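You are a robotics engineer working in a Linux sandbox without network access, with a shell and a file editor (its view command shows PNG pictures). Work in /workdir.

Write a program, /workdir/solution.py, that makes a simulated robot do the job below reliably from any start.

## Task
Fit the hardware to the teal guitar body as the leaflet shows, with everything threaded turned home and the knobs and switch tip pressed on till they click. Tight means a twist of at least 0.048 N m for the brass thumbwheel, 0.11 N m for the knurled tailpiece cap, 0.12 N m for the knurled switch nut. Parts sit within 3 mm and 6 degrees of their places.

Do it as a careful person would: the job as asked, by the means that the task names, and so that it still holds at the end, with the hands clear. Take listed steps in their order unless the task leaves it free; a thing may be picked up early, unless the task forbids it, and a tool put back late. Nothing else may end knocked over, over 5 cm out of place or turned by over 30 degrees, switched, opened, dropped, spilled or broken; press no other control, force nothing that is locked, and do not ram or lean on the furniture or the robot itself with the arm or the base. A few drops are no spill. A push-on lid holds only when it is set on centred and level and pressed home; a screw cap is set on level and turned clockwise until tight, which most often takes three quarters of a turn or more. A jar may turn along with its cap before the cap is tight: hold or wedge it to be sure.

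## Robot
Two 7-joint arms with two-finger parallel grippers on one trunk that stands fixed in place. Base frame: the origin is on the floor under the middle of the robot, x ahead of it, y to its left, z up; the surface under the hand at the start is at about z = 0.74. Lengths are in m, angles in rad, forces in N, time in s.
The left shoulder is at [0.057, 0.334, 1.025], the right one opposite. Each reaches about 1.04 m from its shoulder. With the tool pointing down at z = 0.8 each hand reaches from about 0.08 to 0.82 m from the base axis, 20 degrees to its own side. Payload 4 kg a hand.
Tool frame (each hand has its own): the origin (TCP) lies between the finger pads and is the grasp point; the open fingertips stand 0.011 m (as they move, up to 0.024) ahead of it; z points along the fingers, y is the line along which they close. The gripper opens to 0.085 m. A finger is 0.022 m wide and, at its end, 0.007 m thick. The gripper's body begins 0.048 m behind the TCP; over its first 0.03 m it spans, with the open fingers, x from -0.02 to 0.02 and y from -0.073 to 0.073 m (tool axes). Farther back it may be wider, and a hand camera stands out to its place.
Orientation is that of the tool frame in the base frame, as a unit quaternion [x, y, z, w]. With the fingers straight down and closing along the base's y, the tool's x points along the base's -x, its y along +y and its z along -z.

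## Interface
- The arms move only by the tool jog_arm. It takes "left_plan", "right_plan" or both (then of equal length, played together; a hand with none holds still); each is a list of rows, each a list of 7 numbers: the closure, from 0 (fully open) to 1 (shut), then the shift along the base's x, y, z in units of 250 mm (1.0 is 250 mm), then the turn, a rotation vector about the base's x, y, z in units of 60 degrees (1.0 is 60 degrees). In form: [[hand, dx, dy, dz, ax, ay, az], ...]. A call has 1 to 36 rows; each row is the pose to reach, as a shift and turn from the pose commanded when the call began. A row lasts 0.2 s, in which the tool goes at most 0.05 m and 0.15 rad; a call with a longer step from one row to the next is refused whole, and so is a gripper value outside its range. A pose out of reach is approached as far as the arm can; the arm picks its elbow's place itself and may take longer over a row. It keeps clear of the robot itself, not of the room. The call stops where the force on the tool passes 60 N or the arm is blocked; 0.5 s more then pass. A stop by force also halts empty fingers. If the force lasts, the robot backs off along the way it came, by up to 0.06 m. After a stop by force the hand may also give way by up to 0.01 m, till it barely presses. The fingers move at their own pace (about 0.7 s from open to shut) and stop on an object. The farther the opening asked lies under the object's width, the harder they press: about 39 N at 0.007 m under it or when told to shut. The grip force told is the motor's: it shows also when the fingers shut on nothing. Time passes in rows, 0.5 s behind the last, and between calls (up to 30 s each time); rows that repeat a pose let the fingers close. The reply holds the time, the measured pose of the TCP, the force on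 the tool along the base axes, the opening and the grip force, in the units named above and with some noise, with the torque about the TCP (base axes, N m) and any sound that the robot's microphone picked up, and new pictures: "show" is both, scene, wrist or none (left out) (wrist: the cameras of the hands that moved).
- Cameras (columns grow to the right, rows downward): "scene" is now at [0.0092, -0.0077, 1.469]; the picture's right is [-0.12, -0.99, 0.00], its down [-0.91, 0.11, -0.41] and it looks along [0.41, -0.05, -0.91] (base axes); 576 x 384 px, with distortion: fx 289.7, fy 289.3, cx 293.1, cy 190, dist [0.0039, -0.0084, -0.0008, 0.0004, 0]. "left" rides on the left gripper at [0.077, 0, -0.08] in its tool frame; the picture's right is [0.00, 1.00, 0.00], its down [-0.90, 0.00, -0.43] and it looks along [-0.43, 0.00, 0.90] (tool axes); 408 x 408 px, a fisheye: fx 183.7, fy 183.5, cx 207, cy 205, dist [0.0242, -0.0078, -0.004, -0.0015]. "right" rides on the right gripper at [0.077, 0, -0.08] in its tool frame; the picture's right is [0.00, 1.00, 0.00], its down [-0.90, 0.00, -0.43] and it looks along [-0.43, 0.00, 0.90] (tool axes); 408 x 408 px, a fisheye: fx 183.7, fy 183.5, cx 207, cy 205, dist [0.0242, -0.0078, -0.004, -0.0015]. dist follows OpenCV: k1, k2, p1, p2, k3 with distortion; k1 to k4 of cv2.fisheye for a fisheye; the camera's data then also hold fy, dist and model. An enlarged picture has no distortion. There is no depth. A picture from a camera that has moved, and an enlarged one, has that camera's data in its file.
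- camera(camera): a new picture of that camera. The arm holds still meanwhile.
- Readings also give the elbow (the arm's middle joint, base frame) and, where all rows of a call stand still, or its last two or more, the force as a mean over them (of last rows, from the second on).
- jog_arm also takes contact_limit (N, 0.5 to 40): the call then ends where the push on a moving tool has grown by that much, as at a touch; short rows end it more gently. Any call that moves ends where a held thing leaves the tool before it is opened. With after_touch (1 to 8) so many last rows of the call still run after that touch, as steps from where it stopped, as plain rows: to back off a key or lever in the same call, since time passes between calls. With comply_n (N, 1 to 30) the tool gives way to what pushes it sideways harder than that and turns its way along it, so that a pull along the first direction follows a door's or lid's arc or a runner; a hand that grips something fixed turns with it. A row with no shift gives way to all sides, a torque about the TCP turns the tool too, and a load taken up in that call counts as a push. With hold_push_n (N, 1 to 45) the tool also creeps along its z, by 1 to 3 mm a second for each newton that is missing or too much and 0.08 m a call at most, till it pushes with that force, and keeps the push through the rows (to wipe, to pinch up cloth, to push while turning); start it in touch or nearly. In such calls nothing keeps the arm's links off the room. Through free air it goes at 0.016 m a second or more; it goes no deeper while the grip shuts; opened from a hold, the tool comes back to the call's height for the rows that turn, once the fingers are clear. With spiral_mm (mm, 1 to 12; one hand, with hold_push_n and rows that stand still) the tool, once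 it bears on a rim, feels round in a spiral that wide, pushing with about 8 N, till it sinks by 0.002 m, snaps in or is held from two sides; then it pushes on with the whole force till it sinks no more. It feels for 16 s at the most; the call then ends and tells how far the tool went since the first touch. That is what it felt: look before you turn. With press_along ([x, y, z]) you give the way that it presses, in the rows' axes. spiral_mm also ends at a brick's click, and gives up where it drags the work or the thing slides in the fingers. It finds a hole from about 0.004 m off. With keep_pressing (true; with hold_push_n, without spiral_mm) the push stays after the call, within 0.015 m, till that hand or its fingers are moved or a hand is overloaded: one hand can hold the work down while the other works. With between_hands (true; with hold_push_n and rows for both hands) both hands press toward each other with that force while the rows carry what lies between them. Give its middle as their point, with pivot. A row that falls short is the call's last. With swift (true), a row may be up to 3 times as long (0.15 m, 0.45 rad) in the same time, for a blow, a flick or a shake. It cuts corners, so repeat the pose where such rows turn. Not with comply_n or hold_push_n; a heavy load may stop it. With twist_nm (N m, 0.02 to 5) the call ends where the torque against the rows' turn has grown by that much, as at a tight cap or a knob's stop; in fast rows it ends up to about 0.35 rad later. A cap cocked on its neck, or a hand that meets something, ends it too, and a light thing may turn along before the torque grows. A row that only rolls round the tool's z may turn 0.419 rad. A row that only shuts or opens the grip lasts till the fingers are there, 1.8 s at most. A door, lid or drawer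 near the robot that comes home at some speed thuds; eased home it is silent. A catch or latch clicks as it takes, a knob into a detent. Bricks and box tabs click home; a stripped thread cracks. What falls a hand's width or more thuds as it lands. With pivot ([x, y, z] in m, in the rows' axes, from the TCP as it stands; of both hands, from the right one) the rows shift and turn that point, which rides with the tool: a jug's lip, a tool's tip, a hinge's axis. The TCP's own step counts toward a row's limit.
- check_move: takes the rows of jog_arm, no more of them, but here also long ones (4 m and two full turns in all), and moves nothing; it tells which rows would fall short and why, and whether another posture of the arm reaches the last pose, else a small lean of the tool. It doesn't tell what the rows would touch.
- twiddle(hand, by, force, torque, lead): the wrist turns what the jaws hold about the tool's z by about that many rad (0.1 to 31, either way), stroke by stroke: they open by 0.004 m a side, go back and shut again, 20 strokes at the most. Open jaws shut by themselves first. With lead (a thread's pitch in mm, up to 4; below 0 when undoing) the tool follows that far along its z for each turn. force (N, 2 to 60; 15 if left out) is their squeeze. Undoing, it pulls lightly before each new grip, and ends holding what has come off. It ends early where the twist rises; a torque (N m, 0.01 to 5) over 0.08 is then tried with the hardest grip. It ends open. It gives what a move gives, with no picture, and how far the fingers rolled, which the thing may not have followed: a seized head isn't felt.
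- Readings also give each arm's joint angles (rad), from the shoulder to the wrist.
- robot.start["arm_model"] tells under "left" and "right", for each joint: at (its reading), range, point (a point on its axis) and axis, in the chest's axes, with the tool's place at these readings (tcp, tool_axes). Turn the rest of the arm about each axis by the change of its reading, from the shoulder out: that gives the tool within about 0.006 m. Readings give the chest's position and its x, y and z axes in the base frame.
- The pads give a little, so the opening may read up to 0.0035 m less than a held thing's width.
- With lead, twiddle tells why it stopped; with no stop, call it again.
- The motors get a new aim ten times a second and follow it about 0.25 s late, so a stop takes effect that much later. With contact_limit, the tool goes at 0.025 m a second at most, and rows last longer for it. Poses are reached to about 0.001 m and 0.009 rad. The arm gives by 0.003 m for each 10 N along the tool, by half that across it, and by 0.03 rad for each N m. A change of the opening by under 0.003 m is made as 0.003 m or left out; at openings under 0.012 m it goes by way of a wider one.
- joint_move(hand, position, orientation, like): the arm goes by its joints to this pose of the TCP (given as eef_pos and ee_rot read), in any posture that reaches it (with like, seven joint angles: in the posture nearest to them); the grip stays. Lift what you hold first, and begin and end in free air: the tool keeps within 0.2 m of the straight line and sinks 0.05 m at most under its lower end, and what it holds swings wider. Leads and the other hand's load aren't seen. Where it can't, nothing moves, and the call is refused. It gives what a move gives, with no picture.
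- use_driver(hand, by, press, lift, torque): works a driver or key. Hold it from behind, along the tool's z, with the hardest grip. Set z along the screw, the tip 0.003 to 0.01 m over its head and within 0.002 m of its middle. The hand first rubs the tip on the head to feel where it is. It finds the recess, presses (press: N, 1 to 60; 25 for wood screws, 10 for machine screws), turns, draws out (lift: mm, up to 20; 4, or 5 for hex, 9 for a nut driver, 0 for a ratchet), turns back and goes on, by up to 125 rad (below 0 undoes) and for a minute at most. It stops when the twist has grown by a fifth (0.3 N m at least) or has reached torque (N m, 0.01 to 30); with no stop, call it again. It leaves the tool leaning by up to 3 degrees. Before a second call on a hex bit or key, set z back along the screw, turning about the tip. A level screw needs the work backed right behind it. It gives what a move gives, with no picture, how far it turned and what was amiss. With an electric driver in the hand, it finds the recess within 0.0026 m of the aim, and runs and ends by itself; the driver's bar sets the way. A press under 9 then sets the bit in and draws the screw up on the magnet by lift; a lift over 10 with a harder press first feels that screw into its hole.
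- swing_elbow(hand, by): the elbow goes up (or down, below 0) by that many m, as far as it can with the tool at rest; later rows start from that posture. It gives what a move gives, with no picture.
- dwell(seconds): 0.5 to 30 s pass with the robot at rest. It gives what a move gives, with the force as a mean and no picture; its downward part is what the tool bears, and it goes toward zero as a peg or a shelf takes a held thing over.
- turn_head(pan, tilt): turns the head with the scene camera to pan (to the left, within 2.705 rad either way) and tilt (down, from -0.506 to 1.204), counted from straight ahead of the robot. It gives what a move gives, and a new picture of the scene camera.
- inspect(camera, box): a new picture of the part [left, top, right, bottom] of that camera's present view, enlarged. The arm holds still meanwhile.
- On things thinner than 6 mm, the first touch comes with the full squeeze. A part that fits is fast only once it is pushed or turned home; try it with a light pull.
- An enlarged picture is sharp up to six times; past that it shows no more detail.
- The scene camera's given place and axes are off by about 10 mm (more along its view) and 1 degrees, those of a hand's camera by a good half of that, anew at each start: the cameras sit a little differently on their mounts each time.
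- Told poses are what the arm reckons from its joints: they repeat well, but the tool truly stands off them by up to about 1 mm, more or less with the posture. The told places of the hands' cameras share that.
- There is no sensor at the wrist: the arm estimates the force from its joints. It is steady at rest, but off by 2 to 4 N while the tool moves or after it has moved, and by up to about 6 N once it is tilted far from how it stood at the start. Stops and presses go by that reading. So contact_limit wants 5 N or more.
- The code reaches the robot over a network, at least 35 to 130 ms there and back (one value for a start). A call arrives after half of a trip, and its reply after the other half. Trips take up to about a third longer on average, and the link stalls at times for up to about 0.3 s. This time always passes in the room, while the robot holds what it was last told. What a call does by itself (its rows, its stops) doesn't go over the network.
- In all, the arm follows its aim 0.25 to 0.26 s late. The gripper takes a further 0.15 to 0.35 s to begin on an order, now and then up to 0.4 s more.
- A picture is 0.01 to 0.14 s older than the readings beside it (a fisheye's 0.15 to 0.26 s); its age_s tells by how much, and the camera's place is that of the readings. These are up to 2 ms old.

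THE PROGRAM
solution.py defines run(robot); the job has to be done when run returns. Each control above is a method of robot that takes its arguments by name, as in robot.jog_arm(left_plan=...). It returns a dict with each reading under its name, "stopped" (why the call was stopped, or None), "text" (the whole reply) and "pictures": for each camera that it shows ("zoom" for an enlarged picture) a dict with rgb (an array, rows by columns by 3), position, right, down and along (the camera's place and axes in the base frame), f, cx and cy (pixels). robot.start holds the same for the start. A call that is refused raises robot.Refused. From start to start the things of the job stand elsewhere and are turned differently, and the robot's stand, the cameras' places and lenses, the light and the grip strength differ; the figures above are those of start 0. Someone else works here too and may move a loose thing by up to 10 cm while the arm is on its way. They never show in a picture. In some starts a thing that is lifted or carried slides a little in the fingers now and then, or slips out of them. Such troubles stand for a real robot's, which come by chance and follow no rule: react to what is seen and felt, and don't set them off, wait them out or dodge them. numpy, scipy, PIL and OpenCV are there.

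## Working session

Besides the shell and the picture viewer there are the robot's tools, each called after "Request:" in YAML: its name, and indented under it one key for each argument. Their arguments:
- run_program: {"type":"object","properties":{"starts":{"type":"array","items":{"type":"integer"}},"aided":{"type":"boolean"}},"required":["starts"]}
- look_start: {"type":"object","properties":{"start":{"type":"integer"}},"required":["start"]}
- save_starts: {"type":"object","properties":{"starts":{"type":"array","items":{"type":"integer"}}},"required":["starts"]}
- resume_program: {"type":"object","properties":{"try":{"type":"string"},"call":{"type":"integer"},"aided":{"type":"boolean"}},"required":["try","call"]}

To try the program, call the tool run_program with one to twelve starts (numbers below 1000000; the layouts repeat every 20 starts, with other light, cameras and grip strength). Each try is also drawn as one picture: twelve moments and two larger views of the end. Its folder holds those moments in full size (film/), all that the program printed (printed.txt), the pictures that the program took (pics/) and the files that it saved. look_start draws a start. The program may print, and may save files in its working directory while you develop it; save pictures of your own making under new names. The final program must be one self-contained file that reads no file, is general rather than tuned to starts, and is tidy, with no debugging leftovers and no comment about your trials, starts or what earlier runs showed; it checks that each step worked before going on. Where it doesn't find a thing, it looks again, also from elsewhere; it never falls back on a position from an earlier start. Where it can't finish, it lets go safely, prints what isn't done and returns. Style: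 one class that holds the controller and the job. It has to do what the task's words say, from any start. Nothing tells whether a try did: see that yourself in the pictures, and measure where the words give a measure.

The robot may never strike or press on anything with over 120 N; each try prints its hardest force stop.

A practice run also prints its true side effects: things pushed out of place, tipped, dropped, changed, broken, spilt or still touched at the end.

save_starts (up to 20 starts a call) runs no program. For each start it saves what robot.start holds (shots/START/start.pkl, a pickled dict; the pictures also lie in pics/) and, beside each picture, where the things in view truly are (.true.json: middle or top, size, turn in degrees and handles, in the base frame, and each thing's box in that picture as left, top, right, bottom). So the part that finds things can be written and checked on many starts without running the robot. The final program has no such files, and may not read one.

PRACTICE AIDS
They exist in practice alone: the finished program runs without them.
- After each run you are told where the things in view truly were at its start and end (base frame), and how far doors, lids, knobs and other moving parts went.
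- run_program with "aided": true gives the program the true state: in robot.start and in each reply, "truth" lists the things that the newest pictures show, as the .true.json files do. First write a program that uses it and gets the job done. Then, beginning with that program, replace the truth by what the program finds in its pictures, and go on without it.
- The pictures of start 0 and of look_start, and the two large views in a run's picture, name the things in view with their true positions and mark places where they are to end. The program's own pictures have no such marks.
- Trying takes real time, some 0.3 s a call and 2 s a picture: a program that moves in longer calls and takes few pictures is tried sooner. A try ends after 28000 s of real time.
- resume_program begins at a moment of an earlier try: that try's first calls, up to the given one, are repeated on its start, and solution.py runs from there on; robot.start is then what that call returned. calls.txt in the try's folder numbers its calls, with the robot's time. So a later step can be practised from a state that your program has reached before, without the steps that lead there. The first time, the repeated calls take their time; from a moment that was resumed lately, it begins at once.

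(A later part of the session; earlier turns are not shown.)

```bash
cd /workdir; cat src/core.py src/shapes.py
```

```text
import itertools
import math

import cv2
import numpy as np
from scipy.spatial.transform import Rotation


class Record:
    def __init__(self, **fields):
        vars(self).update(fields)


# ---------------------------------------------------------------- poses (4x4, mm and rad)

UP = np.array([0.0, 0.0, 1.0])


def pose(p=(0, 0, 0), turn=(0, 0, 0)):
    T = np.eye(4)
    T[:3, :3] = cv2.Rodrigues(np.array(turn, float))[0]
    T[:3, 3] = p
    return T


def shift(x=0.0, y=0.0, z=0.0):
    return pose((x, y, z))


def spin(x=0.0, y=0.0, z=0.0):
    return pose(turn=(x, y, z))


def inverse(T):
    return np.linalg.inv(T)


def apply(T, points):
    return np.asarray(points, float) @ T[:3, :3].T + T[:3, 3]


def turn_of(T):
    return Rotation.from_matrix(T[:3, :3]).as_rotvec()


def twist_of(T):
    return np.r_[T[:3, 3], turn_of(T)]


def placed(T, p):
    out = T.copy()
    out[:3, 3] = p
    return out


def between(A, B, share):
    return placed(pose(turn=share * turn_of(B @ inverse(A))) @ A, A[:3, 3] + share * (B[:3, 3] - A[:3, 3]))


def heading(v):
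    return math.atan2(v[1], v[0])


def wrap(angle, period=2 * math.pi):
    return (angle + period / 2) % period - period / 2


def norm(v):
    return float(np.linalg.norm(v))


def leg(hypotenuse, other):
    return math.sqrt(max(hypotenuse ** 2 - other ** 2, 0))


def unit(v):
    return v / max(norm(v), 1e-9)


# ---------------------------------------------------------------- solids and their edges

def solid(profile, at=(0, 0), core=(0, 0), hollow=False, rims=None, sides=True, knurled=False):
    """A rectangle of half sizes `core`, widened by the radii of `profile`: (radius, height) pairs.

    `rims` lists the profile's corners that show as edges even inside its outline (all of them if left out).
    """
    profile = np.array(profile, float)
    return Record(at=np.array(at, float), core=np.array(core, float), r=profile[:, 0], z=profile[:, 1],
                  hollow=hollow, rims=range(len(profile)) if rims is None else rims, sides=sides, knurled=knurled)


def inside(solids, points, margin=0.0):
    """Which points lie in the solids grown by `margin`; hollow ones cut into those before them."""
    x, y, z = points[..., 0], points[..., 1], points[..., 2]
    hit = np.zeros(x.shape, bool)
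    for s in solids:
        grow = -margin if s.hollow else margin
        ends = abs(margin) if s.hollow and margin < 0 else grow
        dx, dy = np.abs(x - s.at[0]) - s.core[0], np.abs(y - s.at[1]) - s.core[1]
        out = np.hypot(np.maximum(dx, 0), np.maximum(dy, 0)) + np.minimum(np.maximum(dx, dy), 0)
        here = (z >= s.z[0] - ends) & (z <= s.z[-1] + ends) & (out <= np.interp(z, s.z, s.r) + grow)
        hit = hit & ~here if s.hollow else hit | here
    return hit


def rim_samples(s, k, step):
    """Points and tangents round the k-th corner of a solid's profile."""
    r, (a, b) = s.r[k], s.core
    count = max(int(r * math.pi / 2 / step + 0.5), 0 if a or b else 3)
    points, tangents = [], []
    for q, (sx, sy) in enumerate(((1, 1), (-1, 1), (-1, -1), (1, -1))):
        t = (q + (np.arange(count) + 0.5) / max(count, 1)) * math.pi / 2
        points.append(np.c_[sx * a + r * np.cos(t), sy * b + r * np.sin(t)])
        tangents.append(np.c_[-np.sin(t), np.cos(t)])
        half = b if q % 2 else a
        n = int(2 * half / step + 0.5)
        t = ((np.arange(n) + 0.5) / max(n, 1) * 2 - 1) * half
        edge = np.full(n, sx * (a + r) if q % 2 else sy * (b + r))
        points.append(np.c_[edge, t] if q % 2 else np.c_[t, edge])
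        tangents.append(np.tile((0.0, 1.0) if q % 2 else (1.0, 0.0), (n, 1)))
    points, tangents = np.vstack(points) + s.at, np.vstack(tangents)
    return np.c_[points, np.full(len(points), s.z[k])], np.c_[tangents, np.zeros(len(points))]


def side_samples(s, eye, step):
    """Points and tangents along the two outlines that a solid's wall shows from `eye`."""
    points, tangents = [np.zeros((0, 3))], [np.zeros((0, 3))]
    for r0, z0, r1, z1 in zip(s.r, s.z, s.r[1:], s.z[1:]):
        n = int((z1 - z0) / step + 0.3)
        for sign in (1, -1) if n else ():
            corner = s.at
            for _ in range(2):
                d = eye[:2] - corner
                cos = (r0 + (r1 - r0) / (z1 - z0) * (eye[2] - z0)) / max(norm(d), 1e-6)
                angle = heading(d) + sign * math.acos(min(1.0, max(-1.0, cos)))
                out = np.array([math.cos(angle), math.sin(angle)])
                corner = s.at + np.sign(out) * s.core
            if abs(cos) < 0.9:
                a, b = np.r_[corner + r0 * out, z0], np.r_[corner + r1 * out, z1]
                points.append(a + np.outer((np.arange(n) + 0.5) / n, b - a))
                tangents.append(np.tile((b - a) / norm(b - a), (n, 1)))
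    return np.vstack(points), np.vstack(tangents)


def horizon_samples(s, k, eye, step):
    """The stretch of a rim that lies on the solid's outline as seen from `eye`."""
    points, tangents = rim_samples(s, k, step)
    ray = eye - points
    out = ray[:, 0] * tangents[:, 1] - ray[:, 1] * tangents[:, 0]
    r, z = np.r_[-1, s.r, -1], np.r_[s.z[0], s.z, s.z[-1]]
    below, above = (out * (z[i + 1] - z[i]) > ray[:, 2] * (r[i + 1] - r[i]) for i in (k, k + 1))
    return points[below != above], tangents[below != above]


def knurl_samples(s, eye, step):
    """A few of the ridges on a knurled wall that faces `eye`."""
    angles = heading(eye) + np.array([-0.7, -0.25, 0.25, 0.7] if math.hypot(*eye[:2]) > 1.3 * abs(eye[2] - s.z.mean()) else [])
    points = [(s.r[0] * math.cos(a), s.r[0] * math.sin(a), z) for a in angles for z in np.arange(s.z[0] + 2, s.z[-1] - 1, step)]
    return np.reshape(points, (-1, 3)), np.tile(UP, (len(points), 1))


def all_edges(solids, eye, step):
    pieces = [rim_samples(s, k, step) for s in solids for k in s.rims]
    for s in solids:
        if s.sides and not s.hollow:
            pieces += [horizon_samples(s, k, eye, step) for k in range(len(s.z)) if k not in s.rims]
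            pieces += [side_samples(s, eye, step)] + ([knurl_samples(s, eye, step)] if s.knurled else [])
    return np.vstack([p for p, _ in pieces]), np.vstack([t for _, t in pieces])


def hidden(solids, points, eye, margin=-0.15):
    """Which points have one of the solids between them and `eye`."""
    ray = eye - points
    ray /= np.linalg.norm(ray, axis=1, keepdims=True)
    steps = np.r_[0.6, np.arange(1.2, 20, 1.4), np.geomspace(21, 110, 8)]
    return inside(solids, points[:, None] + ray[:, None] * steps[:, None], margin).any(axis=1)


# ---------------------------------------------------------------- pictures

def camera_pose(picture):
    axes = np.column_stack([picture[k] for k in ("right", "down", "along")])
    u, _, vt = np.linalg.svd(axes)
    T = np.eye(4)
    T[:3, :3], T[:3, 3] = u @ vt, 1000 * np.array(picture["position"])
    return T


def project(lens, points):
    """Pixels of points given in the camera's frame."""
    x, y, z = points[..., 0], points[..., 1], points[..., 2]
    if lens.dist is None:
        scale = 1 / np.maximum(z, 1.0)
    else:
        r = np.maximum(np.hypot(x, y), 1e-9)
        t = np.arctan2(r, z)
        scale = t * (1 + sum(k * t ** (2 * i + 2) for i, k in enumerate(lens.dist))) / r
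    return np.stack([lens.cx + lens.fx * x * scale, lens.cy + lens.fy * y * scale], axis=-1)


def lens_of(picture):
    fisheye = picture.get("model") == "fisheye"
    return Record(fx=picture["f"], fy=picture.get("fy", picture["f"]), cx=picture["cx"], cy=picture["cy"],
                  dist=list(picture["dist"]) if fisheye else None, size=picture["rgb"].shape[1::-1])


def prepare(rgb):
    """The picture smoothed and brought to a common brightness, and the gradient that its grain gives."""
    image = cv2.GaussianBlur(rgb.astype(np.float32), (0, 0), 0.8)
    image *= 130 / max(float(np.percentile(image.max(axis=2), 60)), 60.0)
    slope = np.linalg.norm(image[1:-1, 2:] - image[1:-1, :-2], axis=2) / 2
    return image, float(np.percentile(slope, 40))


def sample(image, pixels):
    flat = pixels.reshape(len(pixels), -1, 2).astype(np.float32)
    values = cv2.remap(image, flat, None, cv2.INTER_LINEAR, borderMode=cv2.BORDER_REPLICATE)
    return values.reshape(pixels.shape[:-1] + image.shape[2:])


def in_frame(lens, pixels, border=2):
    return ((pixels >= border) & (pixels <= np.array(lens.size) - 1 - border)).all(axis=-1)


def edge_strength(view, pixels, normals, reach):
    """How clearly (0 to 1) an edge crosses each normal at every whole pixel within `reach`."""
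    along = normals[:, ::-1] * (1, -1)
    across = np.arange(-reach - 2, reach + 3)
    taps = np.linspace(-2.4, 2.4, 5)
    grid = (pixels[:, None, None] + across[:, None, None] * normals[:, None, None]
            + taps[:, None] * along[:, None, None])
    colours = sample(view.image, grid)
    slope = (colours[:, 2:] - colours[:, :-2]) / 2
    level = np.linalg.norm(slope.mean(axis=2), axis=-1)
    aslant = np.linalg.norm(colours[:, 1:-1, -1] - colours[:, 1:-1, 0], axis=-1) / 4.8
    peak = (level[:, 1:-1] >= level[:, :-2]) & (level[:, 1:-1] > level[:, 2:])
    bend = np.minimum(level[:, :-2] - 2 * level[:, 1:-1] + level[:, 2:], -1e-6)
    offset = across[2:-2] + np.clip((level[:, :-2] - level[:, 2:]) / (2 * bend), -0.5, 0.5)
    clear = np.maximum(level - 0.7 * aslant - 0.6 * view.grain, 0)[:, 1:-1]
    return peak * clear / (clear + 2.0 + view.grain), offset


# ---------------------------------------------------------------- what the things look like (mm)

def block(a, b, corner, z0, z1, **options):
    return solid([(corner, z0), (corner, z1)], core=(a - corner, b - corner), **options)


def drum(r, z0, z1, **options):
    return solid([(r, z0), (r, z1)], **options)


def pin(r, z0, z1, at):
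    return solid([(r, z0), (r, z1 - 1), (r - 1, z1)], at=at, rims=[1, 2])


def poles(r, z):
    return [drum(r, z - 0.1, z, at=(10.2 * i - 25.5, y), rims=[1], sides=False) for i in range(6) for y in (9.5, -9.5)]


def kind(name, hand, solids, half, height, tone, wall, span, bite, usual=(0,), fallen=(), rights=30, flips=False, bonus=0.0):
    """A sort of part: z is its way up, x its length; `flips` if it looks the same upside down.

    The pads take it by a `wall` (from and to which height), `span` apart and best `bite` deep. It rests at some
    `usual` tilts and at others once `fallen`; let go at a tilt under `rights` it stands up. `bonus` favours it over
    plainer shapes in a search.
    """
    return Record(name=name, hand=hand, solids=solids, half=half, height=height, tone=tone, wall=wall, span=span, bite=bite,
                  usual=usual, rests=usual + fallen, rights=rights, flips=flips, bonus=bonus, round=half[0] == half[1])


TIPPED = 30
TONES = {"grey": ((0.28, 0.6), (0.85, 1.12), (0.75, 1.15)), "metal": ((0.22, 2), (0.75, 1.15), (0.42, 1.2)),
         "silver": ((0.45, 2), (0.75, 1.15), (0.42, 1.2)), "black": ((0, 0.27), (0.75, 1.2), (0.55, 1.3)),
         "cream": ((0.35, 2), (0.8, 1.08), (0.5, 0.92)), "brass": ((0.35, 2), (0.7, 1.05), (0.25, 0.8)),
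         "amber": ((0.35, 2), (0.4, 0.78), (0, 0.27))}
PAD = kind("foam pad", "right", [block(32.9, 16.8, 0.5, 0, 11.8)], (33, 17), 12, "grey", (0, 11.8), 33.6, 6.8, fallen=(90,), rights=45, flips=True)
SILVER = kind("silver pickup", "right", [block(34.7, 18.8, 3, 0, 27.5)] + poles(2.45, 27.7),
              (35, 19), 28, "silver", (0, 27.5), 37.6, 9, fallen=(90, 180, 270), rights=40, bonus=0.15)
BLACK = kind("black pickup", "right", [block(34.9, 18.9, 3, 0, 24.1)]
             + [block(34.9, 9.15, 9.15, 24.1, 27.3, at=(0, y), rims=[1]) for y in (9.5, -9.5)] + poles(2.35, 27.8),
             (35, 19), 28, "black", (0, 24.1), 37.8, 6.1, fallen=(90, 180, 270), rights=40, bonus=0.1)
RING = kind("pickup ring", "right", [block(43.8, 23.3, 3, 0, 8.9), block(35.7, 19.7, 2, 0, 8.9, hollow=True)],
            (44, 23.5), 9, "cream", (0, 8.9), 46.6, 7.4, rights=50, flips=True, bonus=0.15)
WHEEL = kind("thumbwheel", "left", [drum(8.8, 0, 5), drum(2.65, 0, 5, hollow=True)],
             (9, 9), 5, "brass", (0, 5), 17.6, 5.5, fallen=(90, 180), rights=45, flips=True)
BRIDGE = kind("saddle bridge", "left", [block(43.8, 6.75, 0.3, 0, 8.8), block(30, 4, 0.3, 8.8, 10, rims=[1])]
              + [drum(3.15, 0, 8.8, at=(x, 0), hollow=True) for x in (37, -37)],
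              (44, 7), 10, "metal", (0, 8.8), 13.5, 7.3, (0, 90), (180, 270), rights=42, bonus=0.08)
BAR = kind("tailpiece", "left", [block(50.7, 8.85, 0.3, 0, 13.7)] + [drum(4.6, 0, 13.7, at=(x, 0), hollow=True) for x in (41, -41)],
           (51, 9), 14, "metal", (0, 13.7), 17.7, 11.7, (0, 90), rights=42, flips=True)
CAP = kind("tailpiece cap", "left", [drum(7.85, 0, 13.8, knurled=True), drum(4.1, 0, 10, hollow=True, rims=[0])],
           (8, 8), 14, "metal", (0, 13.8), 15.7, 11.8, (0, TIPPED, 90, 180), rights=36)
JACK = kind("jack plate", "left", [solid([(8.1, 0), (9.6, 1.3), (9.6, 19.5)], rims=[1]),
                                   solid([(16, 19.5), (16, 20.3), (15, 21.6)], rims=[2]), drum(7.5, 21.6, 24.1),
                                   drum(4.6, 24.1, 25.4, rims=[1]), drum(3.2, 10, 25.4, hollow=True, rims=[1])],
            (16, 16), 25.4, "metal", (19.5, 21), 32, 4, (0, 71), rights=12, bonus=0.15)
WASHER = kind("switch washer", "right", [drum(15, 0, 2), drum(6.4, 0, 2, hollow=True)],
              (15, 15), 2, "cream", (0, 2), 30, 4.5, rights=50, flips=True)
NUT = kind("switch nut", "right", [drum(9.7, 0, 6), drum(6.3, 0, 6, hollow=True)],
           (10, 10), 6, "metal", (0, 6), 19.4, 5.8, fallen=(90, 180), rights=45, flips=True)
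KNOB = [solid([(11.3, 0), (11.9, 0.6), (11.55, 14), (10.2, 16.2)], rims=[0, 3]), drum(5.8, 16.2, 16.6, rims=[1], sides=False),
        drum(3.1, 0, 12, hollow=True, rims=[0])]
AMBER, VOLUME = (kind(tone + " knob", "left", KNOB, (11.8, 11.8), 16.6, tone, (0.6, 14), 23.5, 11, (0, TIPPED, 90, 180), rights=35, bonus=0.08)
                 for tone in ("amber", "black"))
TIP = kind("switch tip", "right", [solid([(3.8, 0), (5, 4.2), (5, 13.9), (3.8, 17.2)], rims=[0, 3]), drum(2.1, 0, 10, hollow=True, rims=[0])],
           (5, 5), 17.2, "cream", (4.2, 13.9), 10, 9.9, (0, 90, 180), rights=11)

# The body's frame lies in its face: x across, y toward the tail.
BODY_HEIGHT = 44.0
CAVITY_DEPTH, POCKET_DEPTH = 26.0, 15.7
BRIDGE_CAVITY, NECK_CAVITY = (0, 29.3), (0, -56.7)
POSTS, STUDS = [(37, 81.3), (-37, 81.3)], [(41, 129.3), (-41, 129.3)]
POTS = [(-114, 133.3), (-118, 85.3), (-104, 38.3), (-90, -8.7)]
SWITCH, JACK_HOLE = (-92, -60.7), (-72, 173.3)
FITTINGS = (
    [s for at in POSTS for s in (drum(5.2, 0, 2.5, at=at, rims=[1], sides=False), pin(2.45, 2.5, 19, at))]
    + [s for at in STUDS for s in (drum(7, 0, 3, at=at, rims=[1], sides=False), pin(3.95, 3, 25, at))]
    + [s for at in POTS for s in (drum(5.5, 0, 2, at=at, rims=[], sides=False), pin(2.95, 2, 16, at))]
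    + [solid([(5.95, 0), (5.95, 7.2), (5.3, 7.9)], at=SWITCH, rims=[0, 2]), drum(3.4, 7.9, 13.4, at=SWITCH, rims=[1]),
       pin(1.95, 13.4, 26, SWITCH)])
RECESSES = (
    [block(36, 20, 3, -CAVITY_DEPTH, 0, at=at, hollow=True, rims=[1]) for at in (BRIDGE_CAVITY, NECK_CAVITY)]
    + [block(28, 37, 3, -POCKET_DEPTH, 0, at=(0, -135), hollow=True, rims=[]),
       drum(10.3, -25, 0, at=JACK_HOLE, hollow=True, rims=[1])]
    + [drum(2.1, -POCKET_DEPTH - 0.1, -POCKET_DEPTH, at=(x, y), hollow=True, rims=[1]) for x in (18, -18) for y in (-110.7, -152.7)])
WOOD = [block(a, b, 1, -BODY_HEIGHT, 0, at=(0, y), rims=[], sides=False) for a, b, y in ((108, 156, 34), (33, 30, -141))] + RECESSES
BODY = WOOD + FITTINGS
OUTLINE = np.array([(x, y, 0.0) for x, y in (
    (33, -172), (43, -156), (58, -160), (69, -172), (78, -200), (92, -219), (108, -212), (119, -198), (128, -170), (128, -142),
    (110, -70), (108, -44), (114, -16), (144, 39), (156, 74), (158, 112), (148, 148), (120, 182), (88, 204), (44, 216),
    (0, 220), (-55, 214), (-86, 206), (-118, 186), (-138, 166), (-153, 136), (-158, 105), (-154, 71), (-132, 6), (-126, -48),
    (-131, -119), (-124, -148), (-112, -158), (-100, -156), (-74, -128), (-62, -125), (-48, -131), (-40, -146), (-34, -171))])
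FACE = np.vstack([OUTLINE, [(-30, -171, 0), (-30, -96, 0), (30, -96, 0), (30, -171, 0)]])
POCKET_MOUTH = [(-10, -171.5, -POCKET_DEPTH), (10, -171.5, -POCKET_DEPTH)]


def within_outline(points):
    """Which points, in the body's frame, lie within its outline."""
    a, b = OUTLINE[:, None], np.roll(OUTLINE, 1, axis=0)[:, None]
    x, y = points[:, 0], points[:, 1]
    side = (b[..., 0] - a[..., 0]) * (y - a[..., 1]) > (x - a[..., 0]) * (b[..., 1] - a[..., 1])
    return (((a[..., 1] > y) != (b[..., 1] > y)) & (side == (b[..., 1] > a[..., 1]))).sum(axis=0) % 2 == 1


def beyond_rim(body, point):
    """How far outside the body's outline a point lies."""
    return -cv2.pointPolygonTest(np.float32(OUTLINE[:, :2]), tuple(apply(inverse(body), (*point[:2], 0))[:2]), True)


BOARD_HEIGHT, STAND_HEIGHT = 8.0, 7.0
BOARD = [block(160, 100, 0.5, 0, BOARD_HEIGHT, rims=[1], sides=False)]
BOARD_EDGES = [((-130, -100), (130, -100)), ((160, -70), (160, 70)), ((130, 100), (-130, 100)), ((-160, 70), (-160, -70))]
BENCH_FRONT = 210.0
LEAFLET = [block(153, 211, 0.5, -3, 0, at=(153, 0), rims=[1], sides=False)]
LEAFLET_LEAN = spin(y=-math.pi / 3)
RAG_HEIGHT = 130.0
CAMERA_AND_WRIST = [((30, -25, -130), (105, 25, -68)), ((30, -46, -168), (88, 46, -140)), ((-48, -48, -360), (48, 48, -200))]
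CABINET = [block(500, 150, 1, 0, 330, at=(0, -450))]


def tip_reach(width):
    """How far the fingertips stand ahead of the TCP."""
    return leg(59.2, width / 2 - 4.9) - 33.4


def gripper_boxes(width):
    """The hand as boxes in the tool's frame: their low and high corners."""
    y, z = width / 2, tip_reach(width)
    half = [((-11, y, z - 37.5), (11, y + 6.7, z)), ((-7, y + 6, z - 38), (7, y + 11, z - 3)),
            ((-7, y + 6, z - 38), (7, y + 15, z - 9)), ((-14, y + 1, z - 60), (14, y + 19, z - 36)),
            ((-20, y + 1, -60), (20, y + 33, z - 42)), ((-20, 0, -90), (20, max(y + 33, 64), -48))]
    boxes = half + [((lo[0], -hi[1], lo[2]), (hi[0], -lo[1], hi[2])) for lo, hi in half]
    return np.array(boxes + [((-40, -44, -200), (40, 44, -80)), ((-57, -24, -124), (-30, 24, -84))], float)


def finger_edges(width):
    """Points and tangents on the edges of the pads that a hand's own camera sees."""
    tip = tip_reach(width)
    back, lines = tip - 37.5, []
    for side in (1, -1):
        face, seam, outer = (side * (width / 2 + y) for y in (0.05, 1.65, 6.65))
        lines += [((11, seam, back), (11, seam, tip - 5), 14), ((11, outer, back), (11, outer, tip - 5), 14),
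                  ((-11, face, back), (-11, face, tip - 5), 14), ((11, face, back), (11, outer, back), 6),
                  ((-6, face, tip), (6, face, tip), 8), ((9.6, face, tip - 1.4), (9.6, outer, tip - 1.4), 6),
                  ((-11, face, back), (-11, seam, back), 2), ((11, face, back), (-11, face, back), 8)]
    points = np.vstack([a + np.outer((np.arange(n) + 0.5) / n, np.subtract(b, a)) for a, b, n in lines])
    tangents = np.vstack([np.tile(np.subtract(b, a) / norm(np.subtract(b, a)), (n, 1)) for a, b, n in lines])
    return points, tangents


def gripper_skin(width):
    """Points all over the hand, its camera and the wrist, in the tool's frame."""
    points = []
    for low, high in [*gripper_boxes(width), *CAMERA_AND_WRIST]:
        counts = np.ceil(np.subtract(high, low) / (4 if high[2] > -10 else 9 if high[2] > -130 else 24)).astype(int) + 1
        grid = np.stack(np.meshgrid(*map(np.linspace, low, high, counts)), axis=-1).reshape(-1, 3)
        points.append(grid[((grid == low) | (grid == high)).any(axis=1)])
    return np.vstack(points)


def seat(kind, at, home, entry, rest=None, tips=None, twist=None):
    """A part's place on the body, with the heights of its foot: `home`, at the `entry`, and at `rest` when only laid on.

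    One that doesn't get home by itself is pressed on, or turned with the fingertips at `tips` up to a `twist` (N m).
    """
    return Record(kind=kind, pose=shift(*at, home), entry=entry, rest=home if rest is None else rest, tips=tips, twist=twist,
                  pressed=rest is not None and twist is None, part=None, fast=False, felt=False, done=False)


def leaflet_steps():
    return ([seat(PAD, at, -CAVITY_DEPTH, 0) for at in (BRIDGE_CAVITY, NECK_CAVITY)]
            + [seat(BLACK, BRIDGE_CAVITY, -14, 0), seat(SILVER, NECK_CAVITY, -14, 0)]
            + [seat(RING, at, 0, 13) for at in (BRIDGE_CAVITY, NECK_CAVITY)]
            + [seat(WHEEL, at, 3, 19, 6.7, 2.5, 0.09) for at in POSTS]
            + [seat(BAR, (0, STUDS[0][1]), 3, 25), seat(BRIDGE, (0, POSTS[0][1]), 8, 19)]
            + [seat(CAP, at, 17.3, 25, 22.7, 19.5, 0.15) for at in STUDS]
            + [seat(JACK, JACK_HOLE, -19.5, 0), seat(WASHER, SWITCH, 0, 8), seat(NUT, SWITCH, 2, 8, 7.4, 3.5, 0.165)]
            + [seat(kind, at, 3.2, 16, 4.3) for kind, at in zip((AMBER, AMBER, VOLUME, VOLUME), POTS)]
            + [seat(TIP, SWITCH, 14.2, 25, 21.5)])
```

```bash
cd /workdir; cat src/fit.py src/find.py
```

```text
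# ---------------------------------------------------------------- fitting models to pictures
#
# A sighting holds a view, edge samples of a model, and the chain of poses that carries the samples into the
# camera's frame. A link of the chain is a fixed pose or the name of one that is sought.

def chained(chain, sought):
    T = np.eye(4)
    for link in chain:
        T = T @ (sought[link] if isinstance(link, str) else link)
    return T


def behind_boxes(boxes, eye, points):
    ray = points - eye
    ray = np.where(np.abs(ray) < 1e-9, 1e-9, ray)[:, None]
    a, b = (boxes[:, 0] - eye) / ray, (boxes[:, 1] - eye) / ray
    enter, leave = np.minimum(a, b).max(axis=2), np.maximum(a, b).min(axis=2)
    return ((enter < leave) & (enter < 0.995) & (leave > 0)).any(axis=1)


def behind_body(view, points):
    """Which points beside or under the body its rim hides from a view."""
    eye, points = apply(inverse(view.body), view.camera[:3, 3]), apply(inverse(view.body), points)
    low = np.flatnonzero(points[:, 2] < -8)
    crossings = points[low] + (eye - points[low]) * ((-8 - points[low, 2:]) / (eye[2] - points[low, 2:]))
    hit = np.zeros(len(points), bool)
    hit[low] = within_outline(crossings) & (~within_outline(points[low]) | (points[low, 2] < -CAVITY_DEPTH - 3))
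    return hit


def sight(view, solids, T, chain=("thing",), step=1.5, others=()):
    """The edges of solids at pose T that this view can show, as a sighting of the poses in `chain`."""
    eye = apply(inverse(T), view.camera[:3, 3])
    points, tangents = all_edges(solids, eye, step)
    keep = in_frame(view.lens, project(view.lens, apply(inverse(view.camera) @ T, points)), -30)
    points, tangents = points[keep], tangents[keep]
    keep = ~hidden(solids, points, eye)
    for other, at in others:
        M = inverse(at) @ T
        keep &= ~hidden(other, apply(M, points), apply(M, eye), margin=0.3)
    keep &= ~behind_body(view, apply(T, points))
    M = inverse(view.tool) @ T
    keep &= ~behind_boxes(gripper_boxes(view.width), apply(M, eye), apply(M, points))
    return Record(view=view, points=points[keep], tangents=tangents[keep], chain=[inverse(view.camera), *chain])


def image_edges(view, M, points, tangents):
    """The samples in the camera's frame, their pixels, the edges' normals there, and which of them can be used."""
    seen = apply(M, points)
    pixels = project(view.lens, seen)
    run = project(view.lens, seen + 0.1 * tangents @ M[:3, :3].T) - pixels
    length = np.linalg.norm(run, axis=1)
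    usable = in_frame(view.lens, pixels, 4) & (seen[:, 2] > 20)
    usable &= length > 0.03 * view.lens.fx / np.linalg.norm(seen, axis=1)
    return seen, pixels, run[:, ::-1] * (1, -1) / np.maximum(length, 1e-9)[:, None], usable


def edge_terms(sighting, M, reach):
    """For each usable sample: where it is, how its pixel follows it, how far off its edge lies, and a weight."""
    view = sighting.view
    seen, pixels, normals, usable = image_edges(view, M, sighting.points, sighting.tangents)
    if usable.sum() < 3:
        return None
    seen, pixels, normals = seen[usable], pixels[usable], normals[usable]
    slope = np.column_stack([((project(view.lens, seen + d) - pixels) * normals).sum(axis=1) / 0.01 for d in 0.01 * np.eye(3)])
    scale = np.linalg.norm(slope, axis=1)
    span = np.maximum(reach * scale, 1.5)
    strength, offset = edge_strength(view, pixels, normals, int(min(np.median(span), 40)) + 1)
    best = np.arange(len(seen)), (strength ** 2 * np.exp(-0.5 * (offset / (0.6 * span[:, None])) ** 2)).argmax(axis=1)
    miss, strength = offset[best], strength[best]
    return Record(seen=seen, slope=slope, miss=miss, usable=usable,
                  weight=strength ** 2 / (1 + (miss / (0.35 * span)) ** 2) ** 2,
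                  support=np.minimum(1.25 * strength, 1) * np.exp(-0.5 * (miss / np.maximum(0.4 * scale, 1.0)) ** 2))


def adjust(sightings, sought, priors, reaches):
    """Moves the sought poses till the models' edges lie on those in the pictures, looking less far each round.

    `priors` gives for each of them a pose and its spread along and about that pose's own axes.
    """
    sought = dict(sought)
    column = {name: slice(6 * i, 6 * i + 6) for i, name in enumerate(priors)}
    for reach in reaches:
        A, b = np.zeros((6 * len(priors),) * 2), np.zeros(6 * len(priors))
        for name, (centre, spread) in priors.items():
            stiffness = np.diag(1 / np.square(spread)) if np.ndim(spread) == 1 else spread
            A[column[name], column[name]] += stiffness
            b[column[name]] += stiffness @ twist_of(inverse(sought[name]) @ centre)
        for s in sightings:
            terms = edge_terms(s, chained(s.chain, sought), reach)
            if terms is None:
                continue
            J = np.zeros((len(terms.miss), len(b)))
            for i, link in enumerate(s.chain):
                if isinstance(link, str) and link in column:
                    M = chained(s.chain[:i + 1], sought)
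                    slope = terms.slope @ M[:3, :3]
                    J[:, column[link]] = np.c_[slope, np.cross(apply(inverse(M), terms.seen), slope)]
            weight = terms.weight / max(1.0, reach ** 2)
            A += J.T @ (J * weight[:, None])
            b += J.T @ (weight * terms.miss)
        step = np.linalg.solve(A, b)
        for name in priors:
            sought[name] = sought[name] @ pose(step[column[name]][:3], step[column[name]][3:])
    return sought


def borne_out(sightings, sought):
    """How well (0 to 1) the pictures bear out each sample of the models' edges."""
    terms = [edge_terms(s, chained(s.chain, sought), 0.6) for s in sightings]
    return np.concatenate([np.zeros(0)] + [t.support for t in terms if t is not None])


def support(sightings, sought):
    """The share of the models' edges that the pictures bear out."""
    samples = borne_out(sightings, sought)
    return float(samples.sum() / max(len(samples), 20))


def edge_field(view, angle, tolerance):
    """How strongly each pixel has an edge with its normal at `angle` within `tolerance` pixels."""
    if not hasattr(view, "field"):
        gx, gy = (cv2.Sobel(view.image, cv2.CV_32F, *d) / 8 for d in ((1, 0), (0, 1)))
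        c, s = (cv2.GaussianBlur(v.sum(axis=2), (0, 0), 1.0) for v in (gx * gx - gy * gy, 2 * gx * gy))
        power = np.hypot(c, s) + 1e-6
        level = np.sqrt(power)
        ridge = level > 0.8 * cv2.dilate(level, np.ones((3, 3), np.uint8))
        clear = np.maximum(level - 0.8 * view.grain - 0.5, 0) * ridge
        view.field = c / power, s / power, clear / (clear + 1.5 + view.grain)
    c, s, clear = view.field
    field = clear * np.clip(2.2 * (c * math.cos(2 * angle) + s * math.sin(2 * angle)) - 1.0, 0, 1)
    size = 2 * max(int(round(tolerance)), 1) + 1
    field = cv2.dilate(field.astype(np.float32), cv2.getStructuringElement(cv2.MORPH_ELLIPSE, (size, size)))
    return cv2.blur(field, (size // 2 * 2 - 1,) * 2)


def best_move(sightings, sought, name, turns, shifts, tolerance):
    """Tries every turn with every shift on one sought pose, in its own axes, and gives the best."""
    scores = np.zeros((len(turns), len(shifts)))
    for s in sightings:
        distance = np.linalg.norm(apply(chained(s.chain, sought), s.points), axis=1).mean() if len(s.points) else 1e9
        fields = np.stack([edge_field(s.view, k * math.pi / 8, tolerance * s.view.lens.fx / distance) for k in range(8)])
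        lead = chained(s.chain[:[isinstance(link, str) and link == name for link in s.chain].index(True) + 1], sought)
        for i, turn in enumerate(turns):
            M = chained(s.chain, {**sought, name: sought[name] @ turn})
            seen, _, normals, _ = image_edges(s.view, M, s.points, s.tangents)
            bins = np.round(np.arctan2(normals[:, 1], normals[:, 0]) * 8 / math.pi).astype(int) % 8
            pixels = project(s.view.lens, (seen + (shifts @ lead[:3, :3].T)[:, None]).astype(np.float32))
            u, v = np.clip(np.round(pixels), 0, np.array(s.view.lens.size) - 1).astype(int).transpose(2, 0, 1)
            scores[i] += (fields[bins, v, u] * in_frame(s.view.lens, pixels)).sum(axis=1)
    i, j = np.unravel_index(scores.argmax(), scores.shape)
    return sought[name] @ shift(*shifts[j]) @ turns[i]


def lattice(x, y, z, step):
    axes = [step * np.arange(-int(n / step), int(n / step) + 1) for n in (x, y, z)]
    return np.stack(np.meshgrid(*axes), axis=-1).reshape(-1, 3)




# ---------------------------------------------------------------- searching the bench
#
# A chart lays pictures from several places flat on the bench. An edge at some height falls on the same spot
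# from all of them only in the chart's layer for that height.

MARGIN = 60
FREE, LEVEL, STEADY = (4, 4, 4, 0.2, 0.2, 0.1), (4, 4, 1, 3e-4, 3e-4, 0.1), (3, 3, 0.4, 0.003, 0.003, 0.03)


def chart_of(views, low, high, level):
    low, size = np.floor(low) - MARGIN, np.ceil(np.subtract(high, low)).astype(int) + 2 * MARGIN
    x, y = np.meshgrid(*(low[i] + np.arange(2 * size[i], dtype=np.float32) / 2 for i in (0, 1)), indexing="ij")
    ground, stations = np.dstack([x, y, np.full_like(x, level)]), {}
    for view in views:
        M = inverse(view.camera)
        rows, columns = np.nonzero(in_frame(view.lens, project(view.lens, apply(M, ground[::16, ::16]))))
        if not len(rows):
            continue
        part = tuple(slice(max(16 * v.min() - 16, 0), 16 * v.max() + 32) for v in (rows, columns))
        pixels = project(view.lens, apply(M, ground[part]))
        flat, seen = Record(image=sample(view.image, pixels), grain=view.grain), in_frame(view.lens, pixels, 4)
        fields = stations.setdefault(view.stop, (view.camera[:3, 3], np.zeros((8, *size), np.float32)))[1]
        for k in range(8):
            field = (edge_field(flat, -k * math.pi / 8, 2) * seen)[::2, ::2]
            kept = fields[k, part[0].start // 2:, part[1].start // 2:][:field.shape[0], :field.shape[1]]
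            np.maximum(kept, field, out=kept)
    for _, fields in stations.values():
        fields -= 0.6 * np.stack([cv2.GaussianBlur(f, (0, 0), 4) for f in fields])
    return Record(low=low, size=size, level=level, stations=list(stations.values()), layers={})


def layer(chart, z):
    if z not in chart.layers:
        total = np.zeros((8, *chart.size), np.float32)
        for eye, fields in chart.stations:
            scale = (eye[2] - chart.level) / (eye[2] - z)
            x, y = (eye[:2] - chart.low) * (1 - scale)
            for k in range(8):
                total[k] += cv2.warpAffine(fields[k], np.array([[scale, 0, y], [0, scale, x]]), tuple(chart.size[::-1]),
                                           flags=cv2.INTER_LINEAR | cv2.WARP_INVERSE_MAP)
        chart.layers[z] = (total * (120 / len(chart.stations))).astype(np.int8)
    return chart.layers[z]


def match(chart, points, tangents, margin):
    """For each spot of the chart, how well it shows these edges when they are shifted there."""
    rows, columns = chart.size - 2 * margin
    total = np.zeros((rows, columns), np.int16)
    bins = np.round(np.arctan2(tangents[:, 1], tangents[:, 0]) * 8 / math.pi).astype(int) % 8
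    for (i, j), z, k in zip(np.round(points[:, :2]).astype(int) + margin, np.round(points[:, 2] / 2) * 2, bins):
        total += layer(chart, z)[k, i:i + rows, j:j + columns]
    return total * np.float32(1 / (120 * len(points)))


def best_matches(chart, points, tangents, turns, count, apart, margin=np.array([MARGIN, MARGIN])):
    best, which = np.full(chart.size - 2 * margin, -1, np.float32), np.zeros(chart.size - 2 * margin, int)
    for n, M in enumerate(turns):
        score = match(chart, apply(M, points), tangents @ M[:3, :3].T, margin)
        np.putmask(which, score > best, n)
        np.maximum(best, score, out=best)
    found = []
    for _ in range(count):
        i, j = np.unravel_index(best.argmax(), best.shape)
        found.append(shift(*(chart.low + margin + (i, j))) @ turns[which[i, j]])
        cv2.circle(best, (int(j), int(i)), int(apart), -1, -1)
    return found


def middle_of(kind, T):
    return apply(T, (0, 0, kind.height / 2))


def outline_of_solids(solids, T):
    return apply(T, np.vstack([rim_samples(s, k, 3.0)[0] for s in solids if not s.hollow for k in range(len(s.z))]))


def outline_of(kind, T):
    """Points on a part's outer edges."""
    if not hasattr(kind, "outline"):
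        kind.outline = outline_of_solids(kind.solids, np.eye(4))
    return apply(T, kind.outline)


def filling_of(kind, T):
    """Points all through a part."""
    points = lattice(*kind.half, kind.height / 2, min(kind.half[1] / 7, kind.height / 4)) + (0, 0, kind.height / 2)
    return apply(T, points[inside(kind.solids, points, -0.7)][::3])


def tilt_of(T):
    return math.acos(min(1.0, max(-1.0, T[2, 2])))


def resting(kind, tilt, pitch=0):
    """A part tipped about its length and across it, with its middle over the origin and its lowest point at height 0."""
    T = spin(y=math.radians(pitch)) @ spin(x=math.radians(tilt)) @ shift(z=-kind.height / 2)
    return shift(z=-outline_of(kind, T)[:, 2].min()) @ T


def seen_from_above(kind, T, count=56):
    """The nearly level edges that a part shows from above."""
    eye = apply(inverse(T), (0, 0, 2000))
    points, tangents = all_edges(kind.solids, eye, 1.0)
    keep = ~hidden(kind.solids, points, eye, -0.4) & (np.abs(tangents @ T[2, :3]) < 0.6)
    pick = np.unique(np.linspace(0, keep.sum() - 1, count).astype(int))
    return apply(T, points[keep][pick]), tangents[keep][pick] @ T[:3, :3].T


def attitudes(kind, effort):
    """The tilts and pitches at which to seek a part: as laid out, also as fallen, or leaning on something."""
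    if effort < 2:
        return [(tilt, 0) for tilt in (kind.rests if effort else kind.usual)]
    tilts = range(0, 181, 20) if kind.round else range(0, 180 if kind.flips else 360, 30)
    return list(itertools.product(tilts, (0,) if kind.round else (0, 16, -16, 33, -33)))


def candidates(chart, kind, tilt, pitch, floors, count):
    """The likeliest places for a kind of part in one attitude."""
    rest = resting(kind, tilt, pitch)
    points, tangents = seen_from_above(kind, rest)
    span = 180 if not kind.round else 360 if tilt % 180 else 1
    turns = [shift(z=z) @ spin(z=a) for z in floors for a in np.radians(np.arange(0, span, 15 if kind.round else 3))]
    return [T @ rest for T in best_matches(chart, points, tangents, turns, count, max(kind.half[1], 6))]


def showing(views, kind, T):
    """From each place, the view that shows a part best, and another if it is cut off in that."""
    points, ranked = outline_of(kind, T), {}
    for view in views:
        seen = apply(inverse(view.camera), points)
        share, sharpness = in_frame(view.lens, project(view.lens, seen)).mean(), view.lens.fx / max(seen[0, 2], 1)
        if share > 0.2 and sharpness > 0.7:
            ranked.setdefault(view.stop, []).append((share * sharpness, share, view))
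    ranked = [sorted(some, key=lambda entry: -entry[0]) for some in ranked.values()]
    return [entry[2] for some in ranked for entry in some[:1 if some[0][1] > 0.85 else 2]]


def fit_part(kind, T, views, spread=FREE, reaches=(3, 2.2, 1.5, 1, 0.7), others=()):
    """A part's pose fitted to views from where it is roughly known, and how well they bear it out."""
    centre = shift(*middle_of(kind, T))
    link, found = inverse(centre) @ T, {"thing": centre}
    stiffness = np.diag(np.array(spread) ** -2.0)
    if kind.round:
        stiffness[3:, 3:] += 1e6 * np.outer(T[:3, 2], T[:3, 2])
    for some in (reaches[:2], reaches[2:]):
        seen = [sight(view, kind.solids, found["thing"] @ link, ("thing", link), 1.2 if kind.round else 2.5, others)
                for view in views]
        found = adjust(seen, found, {"thing": (centre, stiffness)}, some)
    return found["thing"] @ link, support(seen, found)


def upended(kind, T):
    return T @ shift(z=kind.height) @ spin(x=math.pi)


def other_way_round(kind, T, views):
    """Whether the views show a part's top where T has its foot."""
    def evidence(start):
        fitted = fit_part(kind, start, views, (1, 1, 1, 0.05, 0.05, 0.05), (1.5, 1, 0.7))[0]
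        return (borne_out([sight(view, kind.solids, fitted, step=1.2) for view in views], {"thing": fitted}) - 0.5).sum()

    return not kind.flips and evidence(upended(kind, T)) > evidence(T) + 2


def colour_of(kind, T, views):
    """A part's red, green and blue in the view that shows it with the least glare."""
    points, colours = filling_of(kind, T), [np.full(3, 255.0)]
    for view in views:
        pixels = project(view.lens, apply(inverse(view.camera), points))
        seen = in_frame(view.lens, pixels) & ~behind_body(view, points)
        if seen.mean() > 0.2:
            colours.append(np.median(sample(view.image, pixels[seen]), axis=0))
    return min(colours, key=sum) + 1


def off_colour(kind, colour):
    """From 0 if a colour suits a kind of part, to 1 if it can't be one."""
    (low, high), value = np.array(TONES[kind.tone]).T, np.array([colour[0] / 250, *(colour[1:] / colour[0])])
    return float(min(np.maximum(np.maximum(low - value, value - high), 0).sum() / 0.15, 1))


def lying_level(kind, T, tilt, floor):
    """The pose nearest to T in which a part rests squarely on a floor."""
    way = heading(T[:3, 2]) + math.pi / 2 if kind.round and 0 < tilt < 180 else heading(T[:3, 0])
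    if not kind.round and tilt % 180 and T[2, 1] < 0:
        way += math.pi
    return shift(*middle_of(kind, T)[:2], floor) @ spin(z=way) @ resting(kind, tilt)


def settle(kind, T, views, floors, others=()):
    """Fits a part from each way in which it may be resting near T: the best pose and its support."""
    tilt = min(kind.rests, key=lambda rest: abs(rest - math.degrees(tilt_of(T))))
    tilts = [rest for rest in kind.rests if rest != TIPPED and (rest == tilt or not kind.round)]
    tries = [(T, FREE)] + [(lying_level(kind, T, rest, floor), LEVEL) for floor in floors for rest in tilts]
    if not kind.round:
        middle = shift(*middle_of(kind, T)[:2], floors[0] + kind.height / 2 + 5)
        flat = inverse(middle) @ lying_level(kind, T, tilt, floors[0] + 5)
        tries += [(middle @ spin(0.15 * math.cos(a), 0.15 * math.sin(a)) @ flat, FREE) for a in np.arange(8) * math.pi / 4]
    fits = [(*fit_part(kind, start, views, spread, others=others), spread is LEVEL) for start, spread in tries]
    return max(fits, key=lambda fit: fit[1] + 0.04 * fit[2] + kind.bonus * (tilt_of(fit[0]) < 0.8))[:2]


def rock(kind, T, fit, views, others=()):
    """Tips a part that fits poorly about its ends and sides, as if it leant on something, in search of a clear fit."""
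    best = T, fit
    while 0.35 < best[1] < 0.75:
        start, way = best[0], heading(best[0][:3, 2 if kind.round else 0])
        frames = [shift(*middle_of(kind, start)) @ spin(z=way + a) for a in np.arange(4) * math.pi / 2]
        hinges = [frame @ shift(apply(inverse(frame), outline_of(kind, start))[:, 0].max()) for frame in frames]
        moves = [hinge @ spin(y=a) @ inverse(hinge) for hinge in hinges for a in (-0.35, -0.15, 0.15, 0.35)]
        moves += [shift(z=z) for z in (-9, -4, 4, 9)]
        found = max((fit_part(kind, M @ start, views, FREE, (4.5, 3, 2, 1.3, 0.7), others) for M in moves), key=lambda f: f[1])
        if found[1] < best[1] + 0.06:
            break
        best = found
    return best if best[1] >= 0.75 else (T, fit)


def overlap(a, b):
    """Whether two parts cover some of the same bench."""
    hulls = [cv2.convexHull(np.float32(outline_of(p.kind, p.pose)[:, :2])) for p in (a, b)]
    return cv2.intersectConvexConvex(*hulls)[0] > 0.2 * min(map(cv2.contourArea, hulls))


def floors_for(kind, floors):
    """The heights at which a kind of part may rest: the flat ones come on little stands."""
    return floors + [floors[0] + BOARD_HEIGHT + STAND_HEIGHT] * (kind.height < 7)


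def find_parts(chart, views, wanted, floors, possible, effort, least):
    """Picks out the wanted kinds of part in a chart, where it is `possible` for them to be and they fit at `least` so well."""
    pool = []
    for kind in {kind.name: kind for kind in wanted}.values():
        levels = floors_for(kind, floors) + [floors[0] + 4] * (not kind.round)
        heights = np.arange(floors[0], max(floors) + 27, 5.0) if effort == 2 else levels
        for tilt, pitch in attitudes(kind, effort):
            for T in candidates(chart, kind, tilt, pitch, heights, (10 if kind.round else 5) // max(effort, 1)):
                part, near = Record(kind=kind, pose=T, levels=levels, settled=False), showing(views, kind, T)
                if near and off_colour(kind, colour_of(kind, T, near)) < 1:
                    part.pose, part.support = fit_part(kind, T, near)
                    part.doubt = (0.4 * off_colour(kind, colour_of(kind, part.pose, near))
                                  + 0.04 * (tilt > 0) + 0.12 * (tilt == 180) - kind.bonus * (tilt in kind.usual))
                    pool.append(part)
    found, wanted = [], [kind.name for kind in wanted]
    while pool:
        part = max(pool, key=lambda p: p.support - p.doubt + 0.15 * (not p.settled))
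        if not part.settled:
            near = showing(views, part.kind, part.pose)
            part.pose, part.support = settle(part.kind, part.pose, near, part.levels)
            if effort == 2 and possible(part.kind, part.pose):
                part.pose, part.support = rock(part.kind, part.pose, part.support, near)
            part.settled = True
            continue
        if part.support - part.doubt < least:
            break
        pool = [p for p in pool if p is not part]
        if possible(part.kind, part.pose):
            found.append(part)
            wanted.remove(part.kind.name)
            pool = [p for p in pool if p.kind.name in wanted and not overlap(p, part)]
    return found


def find_board(chart, views, table):
    points, tangents = rim_samples(BOARD[0], 1, 6.0)
    turns = [shift(z=table) @ spin(z=a) for a in np.radians(np.arange(-7, 7.1, 0.7))]
    T = best_matches(chart, points, tangents, turns, 1, 1, np.array([176, 124]))[0]
    seen = [sight(view, BOARD, T, step=4.0) for view in views]
    found = adjust(seen, {"thing": T}, {"thing": (T, [4, 4, 2, 1e-5, 1e-5, 0.02])}, (2, 1.5, 1, 0.7))
    return found["thing"], support(seen, found)


def fit_ledge(views, ledge, search):
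    """Where an edge truly runs on both sides of a spot near it, and how well the views bear that out."""
    points = np.array([(0, side * y, 0) for side in (1, -1) for y in np.arange(16.0, 30.0)])
    tangents = np.tile((0.0, 1.0, 0.0), (len(points), 1))
    seen = [Record(view=view, points=points, tangents=tangents, chain=[inverse(view.camera), "ledge"]) for view in views]
    turns = [spin(z=a) for a in np.radians(np.arange(-12, 13, 3))]
    start = best_move(seen, {"ledge": ledge}, "ledge", turns, lattice(search, 0, 0, 1.0), 0.8)
    found = adjust(seen, {"ledge": start}, {"ledge": (start, [3, 1e-3, 0.3, 1e-5, 1e-5, 0.1])}, (2, 1.5, 1, 0.7))
    return found["ledge"], support(seen, found)


def prism(points, berth=0.0):
    return cv2.convexHull(np.float32(points[:, :2]))[:, 0], points[:, 2].max(), berth


def find_leaflet(view, body, table):
    """The wedge that the leaflet stands on, as a flight of prisms."""
    T = shift(body[0, 3] + 215, body[1, 3], table)
    seen = [sight(view, LEAFLET, T @ LEAFLET_LEAN, ("stand", LEAFLET_LEAN), 8.0)]
    turns = [spin(z=a) for a in np.radians(np.arange(-18, 18.1, 1))]
    T = best_move(seen, {"stand": T}, "stand", turns, lattice(80, 120, 0, 4.0), 3.0)
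    T = adjust(seen, {"stand": T}, {"stand": (T, [5, 5, 2, 1e-4, 1e-4, 0.03])}, (6, 4, 3, 2))["stand"]
    return [prism(apply(T, [(x, y, z + 24) for x in (0.577 * z, 180) for y in (-211, 211)]), 5.0) for z in range(0, 265, 24)]


def find_rag(views, low, high, table):
    """The outline of the red rag, if the views show it within a rectangle."""
    x, y = np.meshgrid(np.arange(low[0], high[0], 4.0), np.arange(low[1], high[1], 4.0), indexing="ij")
    ground, red = np.dstack([x, y, np.full(x.shape, table + 10)]), np.zeros(x.shape, bool)
    for view in views:
        pixels = project(view.lens, apply(inverse(view.camera), ground))
        r, g, b = (sample(view.image, pixels) + 3).transpose(2, 0, 1)
        red |= (r > 1.6 * g) & (g < 1.35 * b) & in_frame(view.lens, pixels)
    red = cv2.morphologyEx(np.uint8(red), cv2.MORPH_OPEN, np.ones((6, 6), np.uint8)) > 0
    return [prism(ground[red] + UP * RAG_HEIGHT)] if red.any() else []
```

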